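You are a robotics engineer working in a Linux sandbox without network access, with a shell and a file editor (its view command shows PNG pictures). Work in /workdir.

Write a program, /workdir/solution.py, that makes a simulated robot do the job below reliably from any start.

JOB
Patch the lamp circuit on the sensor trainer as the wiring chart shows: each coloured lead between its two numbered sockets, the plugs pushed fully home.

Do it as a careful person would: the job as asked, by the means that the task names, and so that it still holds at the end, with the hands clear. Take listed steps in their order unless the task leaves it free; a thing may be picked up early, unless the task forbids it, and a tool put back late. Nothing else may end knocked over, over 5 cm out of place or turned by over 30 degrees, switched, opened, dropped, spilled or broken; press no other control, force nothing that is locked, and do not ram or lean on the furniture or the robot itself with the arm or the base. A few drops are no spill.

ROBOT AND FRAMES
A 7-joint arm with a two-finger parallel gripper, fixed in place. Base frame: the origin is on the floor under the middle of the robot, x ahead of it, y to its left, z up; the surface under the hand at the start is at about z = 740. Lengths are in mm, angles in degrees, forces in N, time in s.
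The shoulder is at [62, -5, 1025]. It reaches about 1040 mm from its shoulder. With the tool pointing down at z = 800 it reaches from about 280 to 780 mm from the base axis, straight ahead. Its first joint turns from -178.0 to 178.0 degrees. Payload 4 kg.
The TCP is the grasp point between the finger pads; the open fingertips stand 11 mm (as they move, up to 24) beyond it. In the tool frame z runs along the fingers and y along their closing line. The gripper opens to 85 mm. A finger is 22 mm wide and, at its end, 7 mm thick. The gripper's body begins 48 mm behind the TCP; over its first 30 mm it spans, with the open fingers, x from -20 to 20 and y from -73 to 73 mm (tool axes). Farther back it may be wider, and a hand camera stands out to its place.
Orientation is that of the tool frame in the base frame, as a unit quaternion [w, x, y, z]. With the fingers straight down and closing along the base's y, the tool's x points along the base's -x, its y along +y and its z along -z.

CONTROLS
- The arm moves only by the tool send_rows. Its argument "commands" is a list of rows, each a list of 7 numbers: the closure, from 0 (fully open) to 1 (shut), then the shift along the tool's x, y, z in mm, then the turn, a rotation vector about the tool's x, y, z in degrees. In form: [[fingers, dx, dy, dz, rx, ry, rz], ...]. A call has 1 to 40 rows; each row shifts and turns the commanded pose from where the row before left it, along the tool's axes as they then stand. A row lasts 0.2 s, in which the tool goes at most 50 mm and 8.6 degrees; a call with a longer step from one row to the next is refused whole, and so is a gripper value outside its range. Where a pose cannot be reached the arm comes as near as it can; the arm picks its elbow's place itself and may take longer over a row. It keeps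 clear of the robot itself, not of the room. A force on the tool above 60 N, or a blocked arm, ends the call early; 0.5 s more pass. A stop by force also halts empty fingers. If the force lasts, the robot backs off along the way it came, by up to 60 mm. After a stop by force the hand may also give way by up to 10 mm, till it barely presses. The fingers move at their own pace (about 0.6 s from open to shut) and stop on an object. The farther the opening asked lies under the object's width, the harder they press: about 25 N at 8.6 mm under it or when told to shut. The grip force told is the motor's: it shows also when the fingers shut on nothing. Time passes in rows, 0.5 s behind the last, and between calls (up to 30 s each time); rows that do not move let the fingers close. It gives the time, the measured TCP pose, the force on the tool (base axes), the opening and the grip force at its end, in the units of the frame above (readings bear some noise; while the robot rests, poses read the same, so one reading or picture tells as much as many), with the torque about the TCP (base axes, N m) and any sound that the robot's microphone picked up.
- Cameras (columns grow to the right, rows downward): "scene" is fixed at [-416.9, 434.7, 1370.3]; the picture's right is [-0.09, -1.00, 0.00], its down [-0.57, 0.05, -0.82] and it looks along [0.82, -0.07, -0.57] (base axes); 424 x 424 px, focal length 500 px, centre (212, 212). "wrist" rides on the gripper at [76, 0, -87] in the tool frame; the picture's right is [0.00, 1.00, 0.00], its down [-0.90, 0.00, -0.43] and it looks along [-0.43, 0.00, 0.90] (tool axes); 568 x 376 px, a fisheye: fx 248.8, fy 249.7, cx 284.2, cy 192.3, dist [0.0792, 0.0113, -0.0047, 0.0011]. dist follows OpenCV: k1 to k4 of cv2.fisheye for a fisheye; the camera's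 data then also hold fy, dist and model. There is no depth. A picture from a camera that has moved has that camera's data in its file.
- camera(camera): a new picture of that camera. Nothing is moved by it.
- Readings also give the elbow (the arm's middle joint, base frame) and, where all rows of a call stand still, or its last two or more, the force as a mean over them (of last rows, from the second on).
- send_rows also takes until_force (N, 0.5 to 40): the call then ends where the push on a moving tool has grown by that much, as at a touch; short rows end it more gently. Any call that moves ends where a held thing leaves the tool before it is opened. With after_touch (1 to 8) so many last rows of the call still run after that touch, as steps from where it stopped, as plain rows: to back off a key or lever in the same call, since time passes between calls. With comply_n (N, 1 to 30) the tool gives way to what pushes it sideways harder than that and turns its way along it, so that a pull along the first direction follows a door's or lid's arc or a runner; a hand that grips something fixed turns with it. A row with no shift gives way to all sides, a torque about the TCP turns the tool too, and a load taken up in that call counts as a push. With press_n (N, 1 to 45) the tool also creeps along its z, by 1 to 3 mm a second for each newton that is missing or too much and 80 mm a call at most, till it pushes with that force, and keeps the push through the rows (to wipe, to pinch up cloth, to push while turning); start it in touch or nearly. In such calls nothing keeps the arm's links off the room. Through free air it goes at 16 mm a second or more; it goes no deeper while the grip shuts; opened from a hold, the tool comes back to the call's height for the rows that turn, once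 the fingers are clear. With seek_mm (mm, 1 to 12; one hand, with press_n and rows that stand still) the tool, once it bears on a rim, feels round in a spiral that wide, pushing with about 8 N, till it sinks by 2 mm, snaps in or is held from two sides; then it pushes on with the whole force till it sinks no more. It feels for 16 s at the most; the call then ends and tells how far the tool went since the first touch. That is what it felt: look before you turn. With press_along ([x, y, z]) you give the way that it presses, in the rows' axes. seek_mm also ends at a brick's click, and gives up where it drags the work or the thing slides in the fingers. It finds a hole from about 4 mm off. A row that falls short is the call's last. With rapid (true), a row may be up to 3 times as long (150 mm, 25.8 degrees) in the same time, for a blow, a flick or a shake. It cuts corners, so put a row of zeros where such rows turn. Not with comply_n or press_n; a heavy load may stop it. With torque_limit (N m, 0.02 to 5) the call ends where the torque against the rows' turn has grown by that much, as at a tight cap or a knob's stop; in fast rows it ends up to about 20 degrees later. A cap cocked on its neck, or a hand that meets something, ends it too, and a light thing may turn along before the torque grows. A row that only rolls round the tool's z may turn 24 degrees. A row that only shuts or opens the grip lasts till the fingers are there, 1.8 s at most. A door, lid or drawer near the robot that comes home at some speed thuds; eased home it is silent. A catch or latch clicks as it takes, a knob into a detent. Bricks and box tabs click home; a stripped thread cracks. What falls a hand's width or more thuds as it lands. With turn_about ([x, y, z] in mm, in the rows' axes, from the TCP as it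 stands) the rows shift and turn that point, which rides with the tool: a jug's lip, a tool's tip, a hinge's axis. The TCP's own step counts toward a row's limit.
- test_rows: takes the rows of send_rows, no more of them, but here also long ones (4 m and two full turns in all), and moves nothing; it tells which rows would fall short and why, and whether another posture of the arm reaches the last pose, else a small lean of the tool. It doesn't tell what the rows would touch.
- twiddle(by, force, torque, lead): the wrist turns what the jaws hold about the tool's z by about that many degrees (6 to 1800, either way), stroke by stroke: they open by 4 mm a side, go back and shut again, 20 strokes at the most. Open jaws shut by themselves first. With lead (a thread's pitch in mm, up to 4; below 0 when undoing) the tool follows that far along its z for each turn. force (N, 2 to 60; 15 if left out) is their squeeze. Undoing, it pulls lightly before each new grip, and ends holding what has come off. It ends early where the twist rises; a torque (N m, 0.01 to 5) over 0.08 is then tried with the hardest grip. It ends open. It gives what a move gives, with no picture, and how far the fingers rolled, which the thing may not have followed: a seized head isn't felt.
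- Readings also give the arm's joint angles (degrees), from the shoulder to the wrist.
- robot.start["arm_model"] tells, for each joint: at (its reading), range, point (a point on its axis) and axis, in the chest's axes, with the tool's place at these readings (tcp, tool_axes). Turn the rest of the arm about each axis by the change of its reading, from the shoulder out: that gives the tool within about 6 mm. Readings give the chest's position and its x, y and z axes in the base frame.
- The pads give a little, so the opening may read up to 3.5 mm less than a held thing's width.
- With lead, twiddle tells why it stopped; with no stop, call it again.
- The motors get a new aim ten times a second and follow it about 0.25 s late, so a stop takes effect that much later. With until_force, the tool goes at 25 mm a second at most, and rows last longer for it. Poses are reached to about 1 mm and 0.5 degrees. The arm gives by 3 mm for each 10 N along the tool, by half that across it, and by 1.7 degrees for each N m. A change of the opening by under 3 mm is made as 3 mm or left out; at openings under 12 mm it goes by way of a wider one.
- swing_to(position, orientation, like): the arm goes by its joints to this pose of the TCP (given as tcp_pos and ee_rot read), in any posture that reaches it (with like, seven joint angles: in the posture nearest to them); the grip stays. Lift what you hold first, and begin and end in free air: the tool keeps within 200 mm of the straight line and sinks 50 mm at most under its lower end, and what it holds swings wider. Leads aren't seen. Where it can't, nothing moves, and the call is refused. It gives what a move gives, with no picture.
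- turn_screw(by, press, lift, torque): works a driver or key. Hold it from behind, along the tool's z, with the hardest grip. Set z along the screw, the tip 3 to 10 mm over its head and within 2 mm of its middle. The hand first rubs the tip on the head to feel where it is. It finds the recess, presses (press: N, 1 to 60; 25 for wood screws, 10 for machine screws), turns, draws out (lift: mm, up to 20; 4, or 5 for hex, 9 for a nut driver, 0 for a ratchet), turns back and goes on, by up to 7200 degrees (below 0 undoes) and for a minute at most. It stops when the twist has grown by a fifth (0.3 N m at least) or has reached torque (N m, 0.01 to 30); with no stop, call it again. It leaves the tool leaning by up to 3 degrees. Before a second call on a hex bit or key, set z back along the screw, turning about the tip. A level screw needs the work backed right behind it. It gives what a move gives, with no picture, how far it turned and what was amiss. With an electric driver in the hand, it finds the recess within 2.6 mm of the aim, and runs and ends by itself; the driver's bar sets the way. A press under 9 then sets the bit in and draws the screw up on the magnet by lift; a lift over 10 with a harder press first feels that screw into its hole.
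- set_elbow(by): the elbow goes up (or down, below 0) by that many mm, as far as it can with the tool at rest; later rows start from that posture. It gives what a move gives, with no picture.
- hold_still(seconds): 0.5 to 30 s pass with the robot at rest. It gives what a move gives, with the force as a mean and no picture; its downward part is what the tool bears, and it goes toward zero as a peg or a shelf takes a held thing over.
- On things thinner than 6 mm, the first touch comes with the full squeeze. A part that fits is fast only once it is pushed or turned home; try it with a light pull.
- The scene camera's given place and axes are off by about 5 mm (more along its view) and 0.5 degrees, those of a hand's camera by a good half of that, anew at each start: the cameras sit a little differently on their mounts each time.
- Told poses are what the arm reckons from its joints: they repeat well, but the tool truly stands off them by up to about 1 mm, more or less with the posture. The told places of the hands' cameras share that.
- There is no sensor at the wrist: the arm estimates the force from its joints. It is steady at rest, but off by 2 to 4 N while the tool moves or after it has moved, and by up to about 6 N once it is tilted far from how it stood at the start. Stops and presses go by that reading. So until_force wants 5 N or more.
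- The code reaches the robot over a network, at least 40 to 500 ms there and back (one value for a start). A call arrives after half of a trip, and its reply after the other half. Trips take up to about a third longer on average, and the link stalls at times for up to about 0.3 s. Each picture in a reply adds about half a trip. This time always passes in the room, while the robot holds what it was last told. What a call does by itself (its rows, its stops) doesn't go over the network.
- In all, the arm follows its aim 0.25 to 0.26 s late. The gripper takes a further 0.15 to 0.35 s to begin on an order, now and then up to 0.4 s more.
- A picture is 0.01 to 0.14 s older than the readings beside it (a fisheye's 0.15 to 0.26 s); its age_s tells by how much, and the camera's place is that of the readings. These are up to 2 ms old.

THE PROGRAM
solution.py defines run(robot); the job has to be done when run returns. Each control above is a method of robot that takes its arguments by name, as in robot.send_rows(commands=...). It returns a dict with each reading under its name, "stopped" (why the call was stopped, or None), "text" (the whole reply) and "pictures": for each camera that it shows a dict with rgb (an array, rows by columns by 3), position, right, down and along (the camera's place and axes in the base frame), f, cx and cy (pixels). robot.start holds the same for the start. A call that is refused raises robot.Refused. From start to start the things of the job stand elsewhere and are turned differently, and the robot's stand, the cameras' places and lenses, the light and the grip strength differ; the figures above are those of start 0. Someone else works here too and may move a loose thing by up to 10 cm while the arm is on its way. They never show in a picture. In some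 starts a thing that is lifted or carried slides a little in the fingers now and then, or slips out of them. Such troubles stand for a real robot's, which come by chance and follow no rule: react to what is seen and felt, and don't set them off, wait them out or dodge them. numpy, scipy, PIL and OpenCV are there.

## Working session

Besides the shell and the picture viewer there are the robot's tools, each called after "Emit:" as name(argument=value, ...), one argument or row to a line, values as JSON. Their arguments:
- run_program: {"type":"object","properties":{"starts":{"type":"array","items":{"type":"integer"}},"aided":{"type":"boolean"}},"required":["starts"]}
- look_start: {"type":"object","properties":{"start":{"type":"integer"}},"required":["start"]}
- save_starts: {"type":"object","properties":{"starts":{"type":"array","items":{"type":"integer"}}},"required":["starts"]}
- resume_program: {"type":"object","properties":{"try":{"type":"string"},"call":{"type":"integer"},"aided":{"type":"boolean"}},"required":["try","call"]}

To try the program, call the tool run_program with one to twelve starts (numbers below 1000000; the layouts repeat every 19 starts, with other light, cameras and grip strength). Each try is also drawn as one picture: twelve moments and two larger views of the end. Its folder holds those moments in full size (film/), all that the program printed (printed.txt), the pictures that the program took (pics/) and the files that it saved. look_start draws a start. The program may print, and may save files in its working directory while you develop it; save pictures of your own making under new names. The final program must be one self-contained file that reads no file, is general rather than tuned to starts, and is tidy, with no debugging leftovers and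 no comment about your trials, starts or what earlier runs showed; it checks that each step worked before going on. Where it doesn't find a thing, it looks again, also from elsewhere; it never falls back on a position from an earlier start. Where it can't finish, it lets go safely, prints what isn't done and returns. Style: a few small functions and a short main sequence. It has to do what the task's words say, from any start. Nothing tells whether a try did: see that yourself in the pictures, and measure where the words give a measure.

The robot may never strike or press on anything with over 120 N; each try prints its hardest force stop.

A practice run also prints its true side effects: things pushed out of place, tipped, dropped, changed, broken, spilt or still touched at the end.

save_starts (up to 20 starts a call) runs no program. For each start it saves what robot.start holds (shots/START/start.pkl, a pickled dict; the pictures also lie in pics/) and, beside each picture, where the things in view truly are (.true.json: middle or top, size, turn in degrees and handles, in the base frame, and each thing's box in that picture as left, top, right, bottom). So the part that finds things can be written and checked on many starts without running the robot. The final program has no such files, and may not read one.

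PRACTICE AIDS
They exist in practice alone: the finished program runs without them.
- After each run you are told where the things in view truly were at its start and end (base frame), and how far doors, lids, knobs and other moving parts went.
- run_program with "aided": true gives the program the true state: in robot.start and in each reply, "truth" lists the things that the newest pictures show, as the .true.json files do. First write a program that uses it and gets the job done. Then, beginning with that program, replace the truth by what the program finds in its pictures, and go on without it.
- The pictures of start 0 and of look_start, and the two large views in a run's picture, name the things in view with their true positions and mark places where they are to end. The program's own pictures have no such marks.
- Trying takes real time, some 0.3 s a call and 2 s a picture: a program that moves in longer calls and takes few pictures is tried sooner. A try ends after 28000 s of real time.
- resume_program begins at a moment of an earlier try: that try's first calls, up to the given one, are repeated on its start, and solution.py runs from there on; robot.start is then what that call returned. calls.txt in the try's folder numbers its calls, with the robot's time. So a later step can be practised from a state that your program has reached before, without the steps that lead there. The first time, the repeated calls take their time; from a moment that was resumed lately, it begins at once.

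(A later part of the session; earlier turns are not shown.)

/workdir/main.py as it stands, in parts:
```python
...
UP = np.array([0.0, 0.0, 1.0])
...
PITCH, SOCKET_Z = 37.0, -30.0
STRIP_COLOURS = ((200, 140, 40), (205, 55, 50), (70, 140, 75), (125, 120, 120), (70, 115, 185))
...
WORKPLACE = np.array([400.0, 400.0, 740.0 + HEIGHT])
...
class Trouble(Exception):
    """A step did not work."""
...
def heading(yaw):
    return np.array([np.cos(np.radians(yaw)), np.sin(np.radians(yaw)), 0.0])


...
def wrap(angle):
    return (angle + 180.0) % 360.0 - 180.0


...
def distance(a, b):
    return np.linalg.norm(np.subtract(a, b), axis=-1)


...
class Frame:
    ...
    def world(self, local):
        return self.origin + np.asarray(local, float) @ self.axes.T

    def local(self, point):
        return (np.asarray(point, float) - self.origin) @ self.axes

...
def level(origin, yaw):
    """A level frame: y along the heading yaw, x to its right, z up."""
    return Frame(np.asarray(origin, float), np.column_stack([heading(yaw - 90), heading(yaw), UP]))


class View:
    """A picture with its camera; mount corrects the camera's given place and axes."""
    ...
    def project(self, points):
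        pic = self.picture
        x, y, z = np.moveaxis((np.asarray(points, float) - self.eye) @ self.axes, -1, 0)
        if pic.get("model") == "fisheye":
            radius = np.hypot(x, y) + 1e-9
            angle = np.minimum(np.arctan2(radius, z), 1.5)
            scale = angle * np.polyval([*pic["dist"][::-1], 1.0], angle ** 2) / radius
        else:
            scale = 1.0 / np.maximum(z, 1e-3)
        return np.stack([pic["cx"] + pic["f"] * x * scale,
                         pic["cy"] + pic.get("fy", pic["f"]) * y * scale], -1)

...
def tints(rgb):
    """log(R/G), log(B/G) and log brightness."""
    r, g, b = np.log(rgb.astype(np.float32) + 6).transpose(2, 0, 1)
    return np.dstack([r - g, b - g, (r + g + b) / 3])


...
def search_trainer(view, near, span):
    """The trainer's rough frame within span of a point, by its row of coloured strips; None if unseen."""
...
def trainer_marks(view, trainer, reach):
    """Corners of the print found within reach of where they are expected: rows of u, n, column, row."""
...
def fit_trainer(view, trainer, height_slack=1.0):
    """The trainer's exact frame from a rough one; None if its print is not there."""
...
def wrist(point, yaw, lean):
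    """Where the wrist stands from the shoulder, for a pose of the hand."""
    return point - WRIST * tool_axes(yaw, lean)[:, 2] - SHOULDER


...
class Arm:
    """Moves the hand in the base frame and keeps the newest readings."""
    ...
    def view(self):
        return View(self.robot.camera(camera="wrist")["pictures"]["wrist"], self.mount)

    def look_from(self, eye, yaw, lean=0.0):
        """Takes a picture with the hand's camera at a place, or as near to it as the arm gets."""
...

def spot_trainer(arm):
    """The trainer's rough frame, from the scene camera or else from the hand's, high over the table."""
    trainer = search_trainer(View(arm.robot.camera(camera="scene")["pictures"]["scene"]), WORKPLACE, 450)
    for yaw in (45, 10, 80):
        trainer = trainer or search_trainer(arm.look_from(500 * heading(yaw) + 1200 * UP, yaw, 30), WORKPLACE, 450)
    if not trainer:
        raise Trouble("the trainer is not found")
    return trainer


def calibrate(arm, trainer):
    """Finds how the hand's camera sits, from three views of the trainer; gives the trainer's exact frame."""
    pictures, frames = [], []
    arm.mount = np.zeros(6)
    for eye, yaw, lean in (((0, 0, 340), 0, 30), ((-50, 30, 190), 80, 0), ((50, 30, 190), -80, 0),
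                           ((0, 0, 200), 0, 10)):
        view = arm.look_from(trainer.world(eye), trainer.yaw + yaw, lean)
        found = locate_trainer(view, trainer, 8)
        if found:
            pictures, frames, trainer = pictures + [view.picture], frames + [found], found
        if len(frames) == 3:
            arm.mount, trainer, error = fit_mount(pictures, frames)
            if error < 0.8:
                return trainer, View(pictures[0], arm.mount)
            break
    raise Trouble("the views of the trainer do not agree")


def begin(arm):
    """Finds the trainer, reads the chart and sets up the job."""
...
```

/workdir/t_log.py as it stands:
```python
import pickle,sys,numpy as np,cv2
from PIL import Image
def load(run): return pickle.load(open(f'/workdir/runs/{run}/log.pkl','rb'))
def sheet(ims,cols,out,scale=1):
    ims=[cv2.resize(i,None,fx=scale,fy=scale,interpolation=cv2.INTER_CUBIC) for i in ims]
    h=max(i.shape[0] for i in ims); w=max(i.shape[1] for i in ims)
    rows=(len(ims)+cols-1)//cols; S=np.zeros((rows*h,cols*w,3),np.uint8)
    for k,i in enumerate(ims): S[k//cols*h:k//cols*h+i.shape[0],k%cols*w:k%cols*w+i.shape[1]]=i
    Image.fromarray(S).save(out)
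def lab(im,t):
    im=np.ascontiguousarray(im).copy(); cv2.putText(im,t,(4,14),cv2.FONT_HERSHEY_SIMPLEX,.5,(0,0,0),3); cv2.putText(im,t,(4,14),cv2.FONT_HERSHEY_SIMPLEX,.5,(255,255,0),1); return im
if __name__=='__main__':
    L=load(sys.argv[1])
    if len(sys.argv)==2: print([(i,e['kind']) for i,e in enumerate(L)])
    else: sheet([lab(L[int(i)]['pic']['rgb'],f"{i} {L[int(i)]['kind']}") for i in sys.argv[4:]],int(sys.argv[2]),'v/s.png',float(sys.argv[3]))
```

View /workdir/v/s.png

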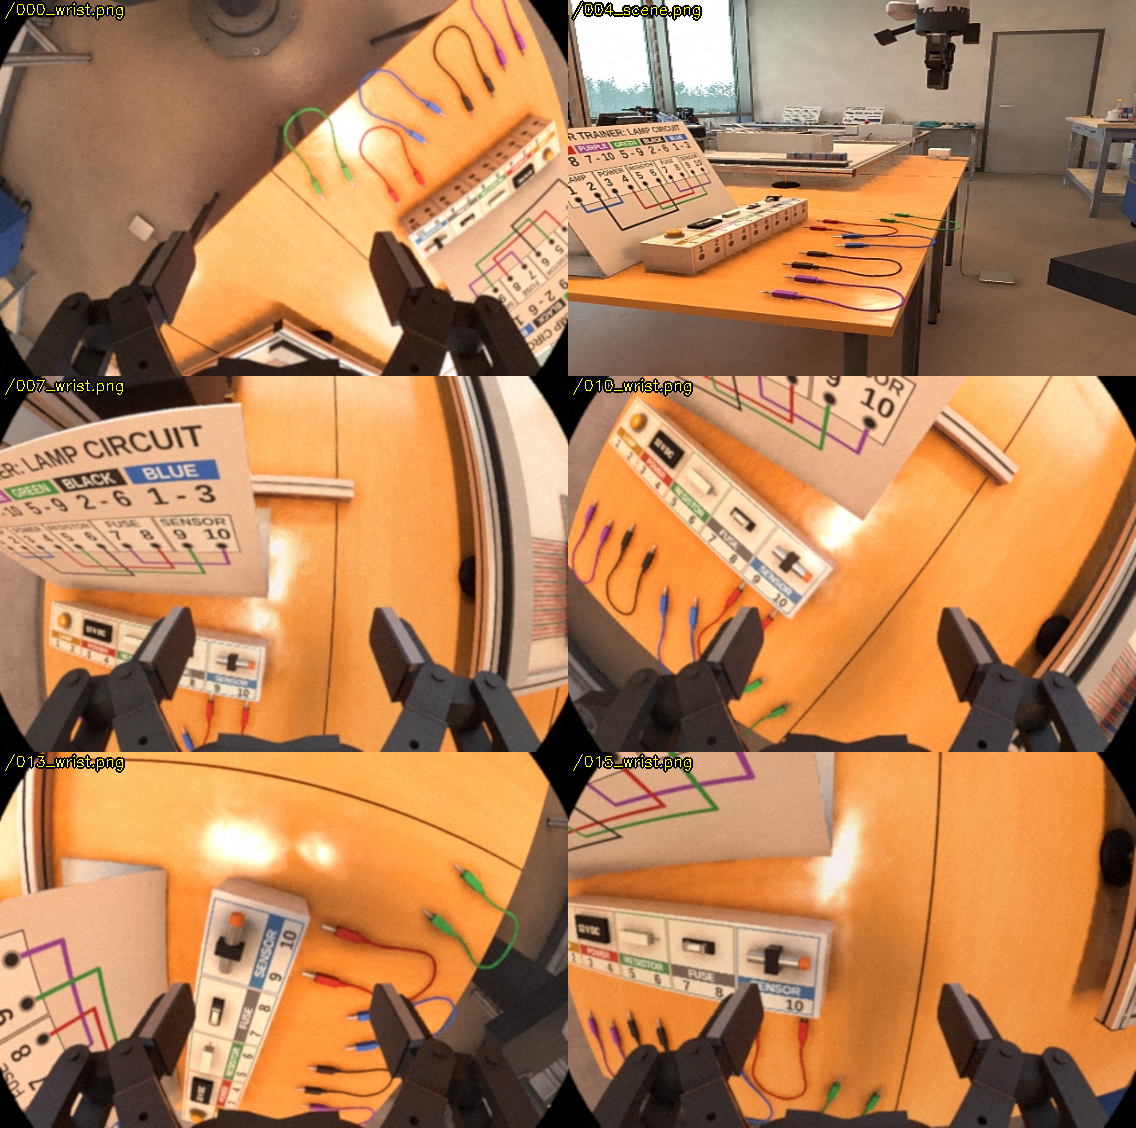

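```bash
cd /workdir && cat > t_s198.py <<'E'
from t_f import *
import json,glob
def pic(p):
    d=json.load(open(p[:-4]+'.json')); d['rgb']=np.array(Image.open(p).convert('RGB')); return d
def search(view, near, span):
    step, white, weights = 4.0, 230.0, np.float32([1, 1, 0.3])
    us, ns = np.arange(-188, 189, step), np.arange(6, 44, step)
    model = np.full((len(ns), len(us), 3), white, np.float32)
    strips = np.array(STRIP_COLOURS)[np.clip((us + 5 * PITCH) // (2 * PITCH), 0, 4).astype(int)]
    model[(ns > 19) & (ns < 32)] = 0.8 * strips + 0.2 * white
    model = tints(cv2.GaussianBlur(model, (0, 0), 1.0)) * weights
    grid = np.arange(-span - 200, span + 200, step)
    plan = tints(view.plan(view.rgb, level(near, 90.0), grid, grid)) * weights
    plan += np.random.default_rng(0).normal(0, 0.03, plan.shape).astype(np.float32)
    middle=float(-grid[0] / step); out=[]
    for yaw in np.arange(0.0, 360.0, 3.0):
        turned = cv2.warpAffine(plan, cv2.getRotationMatrix2D((middle, middle), yaw - 90, 1), plan.shape[:2], borderMode=cv2.BORDER_REPLICATE)
        R=cv2.matchTemplate(turned, model, cv2.TM_CCOEFF_NORMED)
        for _ in range(2):
            _, score, _, (x, y) = cv2.minMaxLoc(R); R[max(0,y-6):y+7,max(0,x-15):x+16]=0
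            out.append((score,*level(near, yaw).world([grid[x] - us[0], grid[y] - ns[0], 0])[:2],yaw))
    out.sort(reverse=True); kept=[]
    for o in out:
        if all(distance(o[1:3],k[1:3])>60 or abs(wrap(o[3]-k[3]))>15 for k in kept): kept.append(o)
    return kept[:3]
fmt=lambda K:' | '.join('%.2f (%.0f,%.0f) %.0f'%k for k in K)
if __name__=='__main__':
    for p in sorted(glob.glob('runs/029_start198/pics/*.png'))[:7]: print(p[-14:],fmt(search(View(pic(p)),WORKPLACE,450)))
    for p in sorted(glob.glob('runs/029_*/pics/004_scene.png')): print(p[14:17],fmt(search(View(pic(p)),WORKPLACE,450)))
    v=View(pic('runs/029_start198/pics/004_scene.png')); g=np.arange(-450,450,1.5)
    Image.fromarray(v.plan(v.rgb,level(WORKPLACE+[80,80,0],42),g,g[::-1])).save('v/s.png')
E
python3 t_s198.py
```

```text
/000_scene.png 0.62 (779,537) 48 | 0.60 (1043,308) 135 | 0.58 (458,557) 39
/000_wrist.png 0.81 (464,562) 39 | 0.52 (545,329) 39 | 0.52 (625,655) 324
/004_scene.png 0.62 (779,537) 48 | 0.60 (1043,308) 135 | 0.59 (458,557) 39
/007_wrist.png 0.54 (460,554) 39 | 0.52 (436,771) 228 | 0.49 (761,673) 225
/010_wrist.png 0.75 (460,554) 39 | 0.45 (405,648) 219 | 0.43 (997,239) 30
/013_wrist.png 0.58 (466,554) 42 | 0.44 (532,733) 204 | 0.42 (433,293) 318
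/015_wrist.png 0.45 (220,585) 288 | 0.44 (766,18) 6 | 0.39 (821,508) 237
181 0.76 (594,400) 42 | 0.51 (446,224) 354 | 0.47 (590,332) 153
190 0.82 (353,452) 42 | 0.47 (370,728) 228 | 0.45 (234,567) 219
191 0.80 (435,553) 42 | 0.54 (435,725) 222 | 0.52 (104,553) 312
192 0.50 (482,150) 351 | 0.50 (414,195) 336 | 0.46 (715,300) 45
194 0.81 (426,550) 42 | 0.59 (453,891) 222 | 0.50 (488,307) 147
196 0.78 (438,400) 51 | 0.50 (350,628) 228 | 0.50 (490,432) 48
197 0.50 (516,323) 48 | 0.49 (537,478) 225 | 0.48 (485,539) 222
198 0.62 (779,537) 48 | 0.60 (1043,308) 135 | 0.59 (458,557) 39
202 0.72 (484,488) 36 | 0.61 (868,458) 45 | 0.54 (411,431) 123
204 0.72 (498,546) 45 | 0.64 (876,546) 42 | 0.52 (744,763) 225
206 0.55 (548,466) 45 | 0.49 (922,-144) 276 | 0.49 (393,594) 225
```

View /workdir/v/s.png

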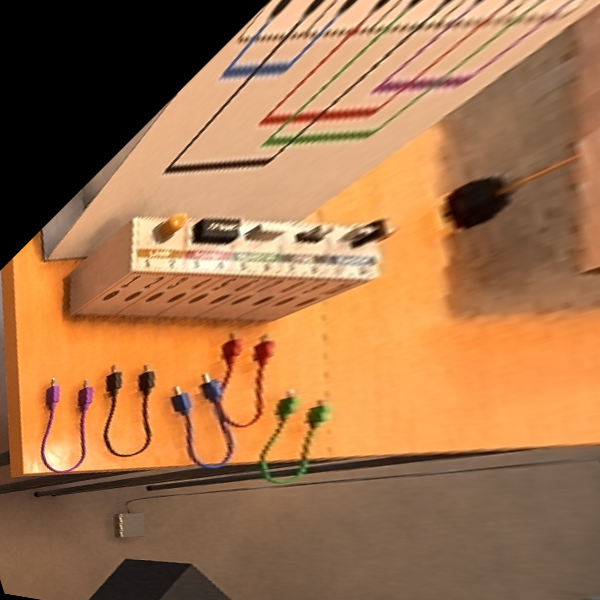

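```bash
cd /workdir && python3 - <<'E'
s=open('main.py').read()
a=s.index('def spot_trainer(arm):'); b=s.index('def calibrate(')
s=s[:a]+'''def spot_trainer(arm):
    """The trainer's frame from high over the table; a find counts only if the print on its top is there."""
    for reach, yaw in ((520, 45), (600, 45), (520, 25), (520, 65)):
        view = arm.look_from(reach * heading(yaw) + 1150 * UP, yaw, 20)
        rough = search_trainer(view, WORKPLACE, 450)
        trainer = rough and fit_trainer(view, rough, 8)
        if trainer:
            return trainer
    raise Trouble("the trainer is not found")


'''+s[b:]
open('main.py','w').write(s)
E
cat > probe.py <<'E'


def run(robot):
    arm = Arm(robot)
    job = begin(arm)
    print(arm.reading["time"], job.trainer.origin.round(1), round(job.trainer.yaw, 1), sorted(job.wiring.values()))
    arm.mount = np.zeros(6)
    for reach, yaw in ((520, 45), (600, 45), (520, 25), (520, 65)):
        view = arm.look_from(reach * heading(yaw) + 1150 * UP, yaw, 20)
        rough = search_trainer(view, WORKPLACE, 450)
        t = rough and fit_trainer(view, rough, 8)
        print(reach, yaw, rough and job.trainer.local(rough.origin).round(), t and job.trainer.local(t.origin).round(), t and len(trainer_marks(view, t, 3)), end="; ")
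E
cat main.py probe.py > solution.py; python3 -c "import solution"
```

```text
(no output)
```

Emit:
run_program(
  starts=[198,192,197,206,190,181,204,193],
  aided=true,
)

```text
start 198: the program ran to its end; ended at 48 s after 18 calls; force stops 0; side effects: none; picture: runs/030_start198/film.png
truly, at the start (base frame, mm): red patch lead middle [448.0, 353.0, 743.0]; red plug middle [498.0, 434.0, 745.0], turned -51.0 degrees; red plug middle [536.0, 387.0, 745.0], turned -51.0 degrees; purple patch lead middle [165.0, 542.0, 743.0]; purple plug middle [215.0, 622.0, 745.0], turned -50.0 degrees; purple plug middle [254.0, 576.0, 745.0], turned -50.0 degrees; green patch lead middle [426.0, 219.0, 742.0]; green plug middle [491.0, 286.0, 745.0], turned -62.0 degrees; green plug middle [519.0, 233.0, 745.0], turned -62.0 degrees; black patch lead middle [264.0, 472.0, 743.0]; black plug middle [309.0, 555.0, 745.0], turned -47.0 degrees; black plug middle [350.0, 511.0, 745.0], turned -47.0 degrees; blue patch lead middle [352.0, 345.0, 743.0]; blue plug middle [363.0, 439.0, 745.0], turned -25.0 degrees; blue plug middle [418.0, 413.0, 745.0], turned -25.0 degrees
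truly, at the end (base frame, mm): red patch lead middle [448.0, 353.0, 743.0]; red plug middle [498.0, 434.0, 745.0], turned -51.0 degrees; red plug middle [536.0, 387.0, 745.0], turned -51.0 degrees; purple patch lead middle [165.0, 542.0, 743.0]; purple plug middle [215.0, 622.0, 745.0], turned -50.0 degrees; purple plug middle [254.0, 576.0, 745.0], turned -50.0 degrees; green patch lead middle [426.0, 219.0, 742.0]; green plug middle [491.0, 286.0, 745.0], turned -62.0 degrees; green plug middle [519.0, 233.0, 745.0], turned -62.0 degrees; black patch lead middle [264.0, 472.0, 743.0]; black plug middle [309.0, 555.0, 745.0], turned -47.0 degrees; black plug middle [350.0, 511.0, 745.0], turned -47.0 degrees; blue patch lead middle [352.0, 345.0, 743.0]; blue plug middle [363.0, 439.0, 745.0], turned -25.0 degrees; blue plug middle [418.0, 413.0, 745.0], turned -25.0 degrees; sensor trainer middle [499.0, 575.0, 779.0], turned -50.0 degrees
26.2 [466.1 550.2 803.4] 40.4 [[1, 3], [2, 6], [4, 8], [5, 9], [7, 10]]
520 45 [ 1.  6. -1.] [-0.  3.  5.] 6; 600 45 [-3.  2. -1.] [-1.  3.  5.] 6; 520 25 [-3.  6. -1.] [-0.  4.  2.] 6; 520 65 None None None;

start 192: the program ran to its end; ended at 48 s after 18 calls; force stops 0; side effects: none; picture: runs/030_start192/film.png
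truly, at the start (base frame, mm): red patch lead middle [508.0, 160.0, 743.0]; red plug middle [524.0, 253.0, 745.0], turned -29.0 degrees; red plug middle [577.0, 224.0, 745.0], turned -29.0 degrees; purple patch lead middle [349.0, 532.0, 743.0]; purple plug middle [424.0, 589.0, 745.0], turned -71.0 degrees; purple plug middle [444.0, 532.0, 745.0], turned -71.0 degrees; green patch lead middle [556.0, 50.0, 743.0]; green plug middle [562.0, 144.0, 745.0], turned -23.0 degrees; green plug middle [618.0, 121.0, 745.0], turned -23.0 degrees; black patch lead middle [343.0, 315.0, 743.0]; black plug middle [337.0, 409.0, 745.0], turned -15.0 degrees; black plug middle [395.0, 394.0, 745.0], turned -15.0 degrees; blue patch lead middle [426.0, 240.0, 743.0]; blue plug middle [463.0, 327.0, 745.0], turned -41.0 degrees; blue plug middle [508.0, 287.0, 745.0], turned -41.0 degrees; sensor trainer middle [606.0, 368.0, 779.0], turned -50.0 degrees
truly, at the end (base frame, mm): red patch lead middle [508.0, 160.0, 743.0]; red plug middle [524.0, 253.0, 745.0], turned -29.0 degrees; red plug middle [577.0, 224.0, 745.0], turned -29.0 degrees; purple patch lead middle [349.0, 532.0, 743.0]; purple plug middle [424.0, 589.0, 745.0], turned -71.0 degrees; purple plug middle [444.0, 532.0, 745.0], turned -71.0 degrees; green patch lead middle [556.0, 50.0, 743.0]; green plug middle [562.0, 144.0, 745.0], turned -23.0 degrees; green plug middle [618.0, 121.0, 745.0], turned -23.0 degrees; black patch lead middle [343.0, 315.0, 743.0]; black plug middle [337.0, 409.0, 745.0], turned -15.0 degrees; black plug middle [395.0, 394.0, 745.0], turned -15.0 degrees; blue patch lead middle [426.0, 240.0, 743.0]; blue plug middle [463.0, 327.0, 745.0], turned -41.0 degrees; blue plug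 middle [508.0, 287.0, 745.0], turned -41.0 degrees
26.5 [573.5 342.  801.7] 40.5 [[1, 3], [2, 6], [4, 8], [5, 9], [7, 10]]
520 45 [-0.  2.  0.] [1. 4. 2.] 11; 600 45 [-0.  2.  0.] [1. 4. 2.] 10; 520 25 [-0.  2.  0.] [ 3.  4. -0.] 12; 520 65 [3. 6. 0.] [-1.  4.  3.] 10;

start 197: the program ran to its end; ended at 41 s after 18 calls; force stops 0; side effects: none; picture: runs/030_start197/film.png
truly, at the start (base frame, mm): red patch lead middle [454.0, 136.0, 743.0]; red plug middle [476.0, 228.0, 745.0], turned -32.0 degrees; red plug middle [527.0, 196.0, 745.0], turned -32.0 degrees; purple patch lead middle [215.0, 386.0, 743.0]; purple plug middle [269.0, 463.0, 745.0], turned -53.0 degrees; purple plug middle [305.0, 415.0, 745.0], turned -53.0 degrees; green patch lead middle [468.0, 50.0, 744.0]; green plug middle [527.0, 123.0, 746.0], turned -55.0 degrees; green plug middle [556.0, 78.0, 745.0], turned -54.0 degrees; black patch lead middle [298.0, 300.0, 743.0]; black plug middle [350.0, 378.0, 745.0], turned -52.0 degrees; black plug middle [387.0, 331.0, 745.0], turned -52.0 degrees; blue patch lead middle [379.0, 234.0, 743.0]; blue plug middle [422.0, 318.0, 745.0], turned -45.0 degrees; blue plug middle [464.0, 276.0, 745.0], turned -45.0 degrees
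truly, at the end (base frame, mm): red patch lead middle [454.0, 136.0, 743.0]; red plug middle [476.0, 228.0, 745.0], turned -32.0 degrees; red plug middle [527.0, 196.0, 745.0], turned -32.0 degrees; purple patch lead middle [215.0, 386.0, 743.0]; purple plug middle [269.0, 463.0, 745.0], turned -53.0 degrees; purple plug middle [305.0, 415.0, 745.0], turned -53.0 degrees; green patch lead middle [468.0, 50.0, 744.0]; green plug middle [527.0, 123.0, 746.0], turned -55.0 degrees; green plug middle [556.0, 78.0, 745.0], turned -54.0 degrees; black patch lead middle [298.0, 300.0, 743.0]; black plug middle [350.0, 378.0, 745.0], turned -52.0 degrees; black plug middle [387.0, 331.0, 745.0], turned -52.0 degrees; blue patch lead middle [379.0, 234.0, 743.0]; blue plug middle [422.0, 318.0, 745.0], turned -45.0 degrees; blue plug middle [464.0, 276.0, 745.0], turned -45.0 degrees; sensor trainer middle [528.0, 360.0, 779.0], turned -41.0 degrees
22.7 [501.8 329.  804.1] 49.6 [[1, 3], [2, 6], [4, 8], [5, 9], [7, 10]]
520 45 [-1. -3. -2.] [ 0. -1. -0.] 17; 600 45 [-1. -3. -2.] [-0. -2. -0.] 16; 520 25 [-1. -3. -2.] [-0.  0.  0.] 16; 520 65 [ 3. -3. -2.] [ 2. -2. -1.] 13;

start 206: the program ran to its end; ended at 48 s after 18 calls; force stops 0; side effects: none; picture: runs/030_start206/film.png
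truly, at the start (base frame, mm): red patch lead middle [467.0, 236.0, 743.0]; red plug middle [502.0, 324.0, 745.0], turned -40.0 degrees; red plug middle [548.0, 286.0, 745.0], turned -40.0 degrees; purple patch lead middle [217.0, 437.0, 742.0]; purple plug middle [246.0, 525.0, 745.0], turned -34.0 degrees; purple plug middle [289.0, 498.0, 745.0], turned -33.0 degrees; green patch lead middle [596.0, 194.0, 743.0]; green plug middle [630.0, 281.0, 745.0], turned -40.0 degrees; green plug middle [676.0, 243.0, 745.0], turned -40.0 degrees; black patch lead middle [310.0, 399.0, 743.0]; black plug middle [353.0, 481.0, 745.0], turned -44.0 degrees; black plug middle [395.0, 440.0, 745.0], turned -46.0 degrees; blue patch lead middle [443.0, 318.0, 743.0]; blue plug middle [448.0, 409.0, 745.0], turned -16.0 degrees; blue plug middle [505.0, 393.0, 745.0], turned -16.0 degrees
truly, at the end (base frame, mm): red patch lead middle [467.0, 236.0, 743.0]; red plug middle [502.0, 324.0, 745.0], turned -40.0 degrees; red plug middle [548.0, 286.0, 745.0], turned -40.0 degrees; purple patch lead middle [217.0, 437.0, 742.0]; purple plug middle [246.0, 525.0, 745.0], turned -34.0 degrees; purple plug middle [289.0, 498.0, 745.0], turned -33.0 degrees; green patch lead middle [596.0, 194.0, 743.0]; green plug middle [630.0, 281.0, 745.0], turned -40.0 degrees; green plug middle [676.0, 243.0, 745.0], turned -40.0 degrees; black patch lead middle [310.0, 399.0, 743.0]; black plug middle [353.0, 481.0, 745.0], turned -44.0 degrees; black plug middle [395.0, 440.0, 745.0], turned -46.0 degrees; blue patch lead middle [443.0, 318.0, 743.0]; blue plug middle [448.0, 409.0, 745.0], turned -16.0 degrees; blue plug middle [505.0, 393.0, 745.0], turned -16.0 degrees
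26.7 [546.2 462.5 801.3] 43.9 [[1, 3], [2, 6], [4, 8], [5, 9], [7, 10]]
520 45 [-1. -4.  1.] [ 0.  1. -5.] 11; 600 45 [-1.  0.  1.] [ 0.  0. -4.] 10; 520 25 [-2. -6.  1.] [-0. -1. -3.] 7; 520 65 [-1. -4.  1.] [ 1.  0. -5.] 7;

start 190: the program ran to its end; ended at 49 s after 20 calls; force stops 0; side effects: none; picture: runs/030_start190/film.png
truly, at the start (base frame, mm): red patch lead middle [274.0, 185.0, 744.0]; red plug middle [314.0, 272.0, 745.0], turned -40.0 degrees; red plug middle [350.0, 234.0, 745.0], turned -39.0 degrees; purple patch lead middle [89.0, 414.0, 743.0]; purple plug middle [100.0, 508.0, 745.0], turned -24.0 degrees; purple plug middle [154.0, 483.0, 745.0], turned -25.0 degrees; green patch lead middle [332.0, 136.0, 743.0]; green plug middle [397.0, 203.0, 745.0], turned -62.0 degrees; green plug middle [425.0, 150.0, 745.0], turned -62.0 degrees; black patch lead middle [144.0, 288.0, 742.0]; black plug middle [204.0, 360.0, 745.0], turned -58.0 degrees; black plug middle [235.0, 309.0, 746.0], turned -58.0 degrees; blue patch lead middle [263.0, 307.0, 743.0]; blue plug middle [309.0, 373.0, 745.0], turned -34.0 degrees; blue plug middle [359.0, 340.0, 745.0], turned -34.0 degrees; sensor trainer middle [378.0, 462.0, 779.0], turned -47.0 degrees
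truly, at the end (base frame, mm): red patch lead middle [274.0, 185.0, 744.0]; red plug middle [314.0, 272.0, 745.0], turned -40.0 degrees; red plug middle [350.0, 234.0, 745.0], turned -39.0 degrees; purple patch lead middle [89.0, 414.0, 743.0]; purple plug middle [100.0, 508.0, 745.0], turned -24.0 degrees; purple plug middle [154.0, 483.0, 745.0], turned -25.0 degrees; green patch lead middle [332.0, 136.0, 743.0]; green plug middle [397.0, 203.0, 745.0], turned -62.0 degrees; green plug middle [425.0, 150.0, 745.0], turned -62.0 degrees; black patch lead middle [144.0, 288.0, 742.0]; black plug middle [204.0, 360.0, 745.0], turned -58.0 degrees; black plug middle [235.0, 309.0, 746.0], turned -58.0 degrees; blue patch lead middle [263.0, 307.0, 743.0]; blue plug middle [309.0, 373.0, 745.0], turned -34.0 degrees; blue plug middle [359.0, 340.0, 745.0], turned -34.0 degrees; sensor trainer middle [378.0, 462.0, 779.0], turned -47.0 degrees
28.9 [349.  434.1 802.4] 42.9 [[1, 3], [2, 6], [4, 8], [5, 9], [7, 10]]
520 45 [-3. -5. -0.] [ -2.  -2. -11.] 9; 600 45 [-3. -5. -0.] [ -2.  -2. -10.] 11; 520 25 [ 5. -5. -0.] [ -3.  -1. -10.] 7; 520 65 [-7. -5. -0.] [ -2.  -2. -10.] 9;

start 181: the program ran to its end; ended at 45 s after 18 calls; force stops 0; side effects: none; picture: runs/030_start181/film.png
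truly, at the start (base frame, mm): red patch lead middle [545.0, 224.0, 743.0]; red plug middle [557.0, 309.0, 745.0], turned -16.0 degrees; red plug middle [615.0, 292.0, 745.0], turned -16.0 degrees; purple patch lead middle [304.0, 449.0, 743.0]; purple plug middle [343.0, 535.0, 745.0], turned -43.0 degrees; purple plug middle [387.0, 495.0, 745.0], turned -43.0 degrees; green patch lead middle [539.0, 139.0, 743.0]; green plug middle [608.0, 203.0, 745.0], turned -66.0 degrees; green plug middle [633.0, 148.0, 745.0], turned -66.0 degrees; black patch lead middle [350.0, 349.0, 743.0]; black plug middle [378.0, 439.0, 745.0], turned -35.0 degrees; black plug middle [426.0, 404.0, 745.0], turned -35.0 degrees; blue patch lead middle [431.0, 287.0, 743.0]; blue plug middle [468.0, 374.0, 745.0], turned -41.0 degrees; blue plug middle [513.0, 334.0, 745.0], turned -41.0 degrees
truly, at the end (base frame, mm): red patch lead middle [545.0, 224.0, 743.0]; red plug middle [557.0, 309.0, 745.0], turned -16.0 degrees; red plug middle [615.0, 292.0, 745.0], turned -16.0 degrees; purple patch lead middle [304.0, 449.0, 743.0]; purple plug middle [343.0, 535.0, 745.0], turned -43.0 degrees; purple plug middle [387.0, 495.0, 745.0], turned -43.0 degrees; green patch lead middle [539.0, 139.0, 743.0]; green plug middle [608.0, 203.0, 745.0], turned -66.0 degrees; green plug middle [633.0, 148.0, 745.0], turned -66.0 degrees; black patch lead middle [350.0, 349.0, 743.0]; black plug middle [378.0, 439.0, 745.0], turned -35.0 degrees; black plug middle [426.0, 404.0, 745.0], turned -35.0 degrees; blue patch lead middle [431.0, 287.0, 743.0]; blue plug middle [468.0, 374.0, 745.0], turned -41.0 degrees; blue plug middle [513.0, 334.0, 745.0], turned -41.0 degrees
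26.1 [597.6 392.4 802.9] 42.6 [[1, 3], [2, 6], [4, 8], [5, 9], [7, 10]]
520 45 [-4. -2. -1.] [-1.  2. -3.] 6; 600 45 [ 0.  2. -1.] [-0.  3. -3.] 6; 520 25 [ 0. -2. -1.] [-0.  3. -5.] 4; 520 65 [-4. -2. -1.] [-1.  3. -3.] 6;

start 204: the program ran to its end; ended at 53 s after 18 calls; force stops 0; side effects: none; picture: runs/030_start204/film.png
truly, at the start (base frame, mm): red patch lead middle [373.0, 350.0, 742.0]; red plug middle [390.0, 443.0, 746.0], turned -29.0 degrees; red plug middle [442.0, 414.0, 745.0], turned -29.0 degrees; purple patch lead middle [186.0, 603.0, 743.0]; purple plug middle [257.0, 665.0, 745.0], turned -67.0 degrees; purple plug middle [281.0, 610.0, 745.0], turned -67.0 degrees; green patch lead middle [480.0, 338.0, 743.0]; green plug middle [518.0, 424.0, 745.0], turned -42.0 degrees; green plug middle [562.0, 384.0, 745.0], turned -42.0 degrees; black patch lead middle [303.0, 478.0, 744.0]; black plug middle [322.0, 572.0, 745.0], turned -27.0 degrees; black plug middle [366.0, 543.0, 745.0], turned -25.0 degrees; blue patch lead middle [382.0, 456.0, 743.0]; blue plug middle [426.0, 539.0, 745.0], turned -46.0 degrees; blue plug middle [467.0, 496.0, 745.0], turned -46.0 degrees
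truly, at the end (base frame, mm): red patch lead middle [373.0, 350.0, 742.0]; red plug middle [390.0, 443.0, 746.0], turned -29.0 degrees; red plug middle [442.0, 414.0, 745.0], turned -29.0 degrees; purple patch lead middle [186.0, 603.0, 743.0]; purple plug middle [257.0, 665.0, 745.0], turned -67.0 degrees; purple plug middle [281.0, 610.0, 745.0], turned -67.0 degrees; green patch lead middle [480.0, 338.0, 743.0]; green plug middle [518.0, 424.0, 745.0], turned -42.0 degrees; green plug middle [562.0, 384.0, 745.0], turned -42.0 degrees; black patch lead middle [303.0, 478.0, 744.0]; black plug middle [322.0, 572.0, 745.0], turned -27.0 degrees; black plug middle [366.0, 543.0, 745.0], turned -25.0 degrees; blue patch lead middle [382.0, 456.0, 743.0]; blue plug middle [426.0, 539.0, 745.0], turned -46.0 degrees; blue plug middle [467.0, 496.0, 745.0], turned -46.0 degrees; sensor trainer middle [518.0, 571.0, 779.0], turned -44.0 degrees
29.3 [490.3 541.3 803.4] 46.0 [[1, 3], [2, 6], [4, 8], [5, 9], [7, 10]]
520 45 [-6.  0. -1.] [-5. -0.  4.] 11; 600 45 [-6.  0. -1.] [-4. -1.  4.] 15; 520 25 [-10.   4.  -1.] [-5. -0.  6.] 11; 520 65 [ 1.  3. -1.] [-3. -0.  2.] 10;

start 193: the program ran to its end; ended at 40 s after 20 calls; force stops 0; side effects: none; picture: runs/030_start193/film.png
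truly, at the start (base frame, mm): red patch lead middle [359.0, 339.0, 743.0]; red plug middle [430.0, 391.0, 745.0], turned -75.0 degrees; red plug middle [456.0, 345.0, 745.0], turned -73.0 degrees; purple patch lead middle [182.0, 571.0, 743.0]; purple plug middle [242.0, 645.0, 745.0], turned -57.0 degrees; purple plug middle [274.0, 594.0, 745.0], turned -57.0 degrees; green patch lead middle [469.0, 231.0, 743.0]; green plug middle [521.0, 310.0, 745.0], turned -52.0 degrees; green plug middle [558.0, 263.0, 745.0], turned -52.0 degrees; black patch lead middle [277.0, 484.0, 743.0]; black plug middle [312.0, 572.0, 745.0], turned -40.0 degrees; black plug middle [358.0, 533.0, 745.0], turned -40.0 degrees; blue patch lead middle [339.0, 426.0, 743.0]; blue plug middle [389.0, 506.0, 745.0], turned -50.0 degrees; blue plug middle [426.0, 461.0, 745.0], turned -50.0 degrees
truly, at the end (base frame, mm): red patch lead middle [359.0, 339.0, 743.0]; red plug middle [430.0, 391.0, 745.0], turned -75.0 degrees; red plug middle [456.0, 345.0, 745.0], turned -73.0 degrees; purple patch lead middle [182.0, 571.0, 743.0]; purple plug middle [242.0, 645.0, 745.0], turned -57.0 degrees; purple plug middle [274.0, 594.0, 745.0], turned -57.0 degrees; green patch lead middle [469.0, 231.0, 743.0]; green plug middle [521.0, 310.0, 745.0], turned -52.0 degrees; green plug middle [558.0, 263.0, 745.0], turned -52.0 degrees; black patch lead middle [277.0, 484.0, 743.0]; black plug middle [312.0, 572.0, 745.0], turned -40.0 degrees; black plug middle [358.0, 533.0, 745.0], turned -40.0 degrees; blue patch lead middle [339.0, 426.0, 743.0]; blue plug middle [389.0, 506.0, 745.0], turned -50.0 degrees; blue plug middle [426.0, 461.0, 745.0], turned -50.0 degrees; sensor trainer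 middle [507.0, 558.0, 779.0], turned -48.0 degrees
22.3 [476.4 531.7 802.8] 42.4 [[1, 3], [2, 6], [4, 8], [5, 9], [7, 10]]
520 45 [-3.  7. -1.] [-4.  5.  4.] 11; 600 45 [-3.  7. -1.] [-4.  6.  4.] 14; 520 25 [-7.  7. -1.] [-2.  4.  7.] 9; 520 65 [ 1.  3. -1.] [-4.  6.  0.] 10;
```

```bash
cd /workdir && python3 - <<'E'
s=open('main.py').read()
a=s.index('def spot_trainer(arm):'); b=s.index('def calibrate(')
s=s[:a]+'''def spot_trainer(arm):
    """The trainer's rough frame, from high over the table. A find counts once the print on the trainer's top
    is seen there too, or another view agrees with it."""
    finds = []
    for reach, yaw in ((520, 45), (600, 45), (520, 25), (520, 65)):
        view = arm.look_from(reach * heading(yaw) + 1150 * UP, yaw, 20)
        rough = search_trainer(view, WORKPLACE, 450)
        if rough:
            if fit_trainer(view, rough, 8) or any(distance(rough.origin, find.origin) < 20 for find in finds):
                return rough
            finds.append(rough)
    raise Trouble("the trainer is not found")


'''+s[b:]
open('main.py','w').write(s)
E
cat > t_wide.py <<'E'
from t_s198 import *
from multiprocessing import Pool
import os
def one(f):
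    try: L=pickle.load(open(f,'rb')); e=[e for e in L if e['kind']=='survey'][0]
    except Exception: return None
    K=search(View(e['pic']),WORKPLACE,450); ok=[distance(k[1:3],e['tr'][0][:2])<25 for k in K]
    return f[5:-8],ok[0],max([k[0] for k,o in zip(K,ok) if o],default=0),max(k[0] for k,o in zip(K,ok) if not o),e['tr'][0][2]
def two(p): return p[14:17]+' '+' '.join('%.2f'%k[0] for k in search(View(pic(p)),WORKPLACE,450)[:2])
if __name__=='__main__':
    cv2.setNumThreads(1)
    fs={f.split('start')[1]:f for f in sorted(glob.glob('runs/0[012]*/log.pkl')) if not f[5:8] in('020','021','022')}
    with Pool(min(8,os.cpu_count())) as P:
        R=[r for r in P.map(one,list(fs.values())) if r]
        print(P.map(two,[sorted(glob.glob(d+'/pics/*wrist.png'))[1] for d in sorted(glob.glob('runs/030_*'))]))
    A=np.array([r[2:] for r in R]); print(len(R),sum(r[1] for r in R)); print(np.percentile(A,[0,5,50,95,100],axis=0).round(2).T)
    print(sorted(R,key=lambda r:r[2]-r[3])[:3])
E
time timeout 550 python3 t_wide.py
```

```text
['181 0.80 0.55', '190 0.72 0.52', '192 0.78 0.54', '193 0.78 0.58', '197 0.55 0.51', '198 0.76 0.56', '204 0.82 0.50', '206 0.72 0.57']
81 81
[[4.7000e-01 6.4000e-01 7.0000e-01 7.5000e-01 7.7000e-01]
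 [4.3000e-01 4.4000e-01 4.6000e-01 4.9000e-01 5.2000e-01]
 [7.9796e+02 8.0091e+02 8.0242e+02 8.0369e+02 8.0433e+02]]
[('009_start85', np.True_, 0.4685570001602173, 0.45735225081443787, np.float64(801.1612419419565)), ('017_start123', np.True_, 0.612644374370575, 0.5007871985435486, np.float64(800.7872740388777)), ('012_start103', np.True_, 0.6132310032844543, 0.4679314196109772, np.float64(802.544419019715))]
real	2m16.374s
user	3m39.156s
sys	0m26.048s
```

```bash
cd /workdir && python3 - <<'E'
from t_s198 import *
L=pickle.load(open('runs/009_start85/log.pkl','rb')); e=[e for e in L if e['kind']=='survey'][0]
a=e['pic']['rgb']; b=pic(sorted(glob.glob('runs/030_start197/pics/*wrist.png'))[1])['rgb']
sheet([lab(a[:260].copy(),'85'),lab(b[:260].copy(),'197')],2,'v/s.png')
print(fmt(search(View(L[0]['pic']),WORKPLACE,450)),e['tr'])
for p in sorted(glob.glob('runs/030_start197/pics/*wrist.png'))[-4:]: print(fmt(search(View(pic(p)),WORKPLACE,450)))
E
```

```text
0.68 (407,387) 45 | 0.50 (392,825) 174 | 0.49 (331,674) 222 (array([409.72027071, 386.85986333, 801.16124194]), np.float64(44.84327831505157))
0.57 (499,327) 48 | 0.50 (470,126) 357 | 0.48 (431,135) 336
0.57 (499,327) 48 | 0.47 (486,134) 3 | 0.46 (599,178) 45
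0.75 (499,327) 48 | 0.48 (345,483) 225 | 0.48 (433,572) 222
0.83 (502,325) 48 | 0.49 (545,291) 150 | 0.48 (451,143) 357
```

View /workdir/v/s.png

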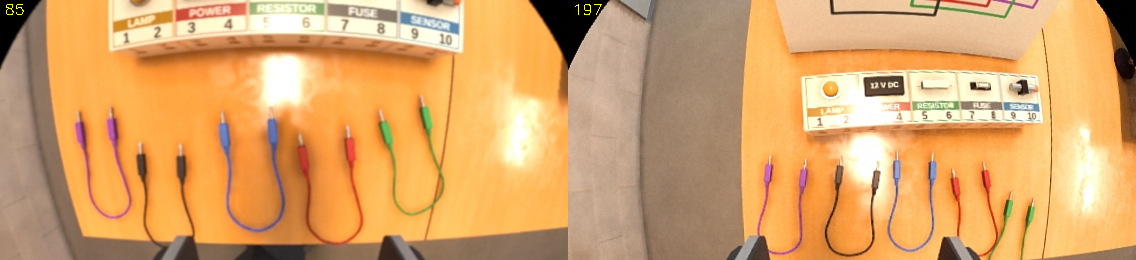

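```bash
cd /workdir && python3 - <<'E'
s=open('main.py').read()
def rep(a,b):
    global s
    assert s.count(a)==1,(s.count(a),a)
    s=s.replace(a,b)
rep('''    for reach, yaw in ((520, 45), (600, 45), (520, 25), (520, 65)):
        view = arm.look_from(reach * heading(yaw) + 1150 * UP, yaw, 20)
''','''    for yaw, reach, height in ((45, 520, 1150), (25, 520, 1150), (65, 520, 1150), (40, 580, 1070)):
        view = arm.look_from(reach * heading(yaw) + height * UP, yaw, 20)
''')
rep("distance(rough.origin, find.origin) < 20","distance(rough.origin, find.origin) < 16")
rep('''        else:
            scale = 1.0 / np.maximum(z, 1e-3)
''','''        else:
            scale = 1.0 / np.maximum(z, 1e-3)
''')
open('main.py','w').write(s)
E
grep -n "scene" main.py; awk 'length>120' main.py; cp main.py main_v10.py; cp main.py solution.py; python3 -c "import solution"; python3 -c "print([(s,s%19) for s in (236,237,239,240,241,242,243,245,246,247,255,258)])"
```

```text
[(236, 8), (237, 9), (239, 11), (240, 12), (241, 13), (242, 14), (243, 15), (245, 17), (246, 18), (247, 0), (255, 8), (258, 11)]
```

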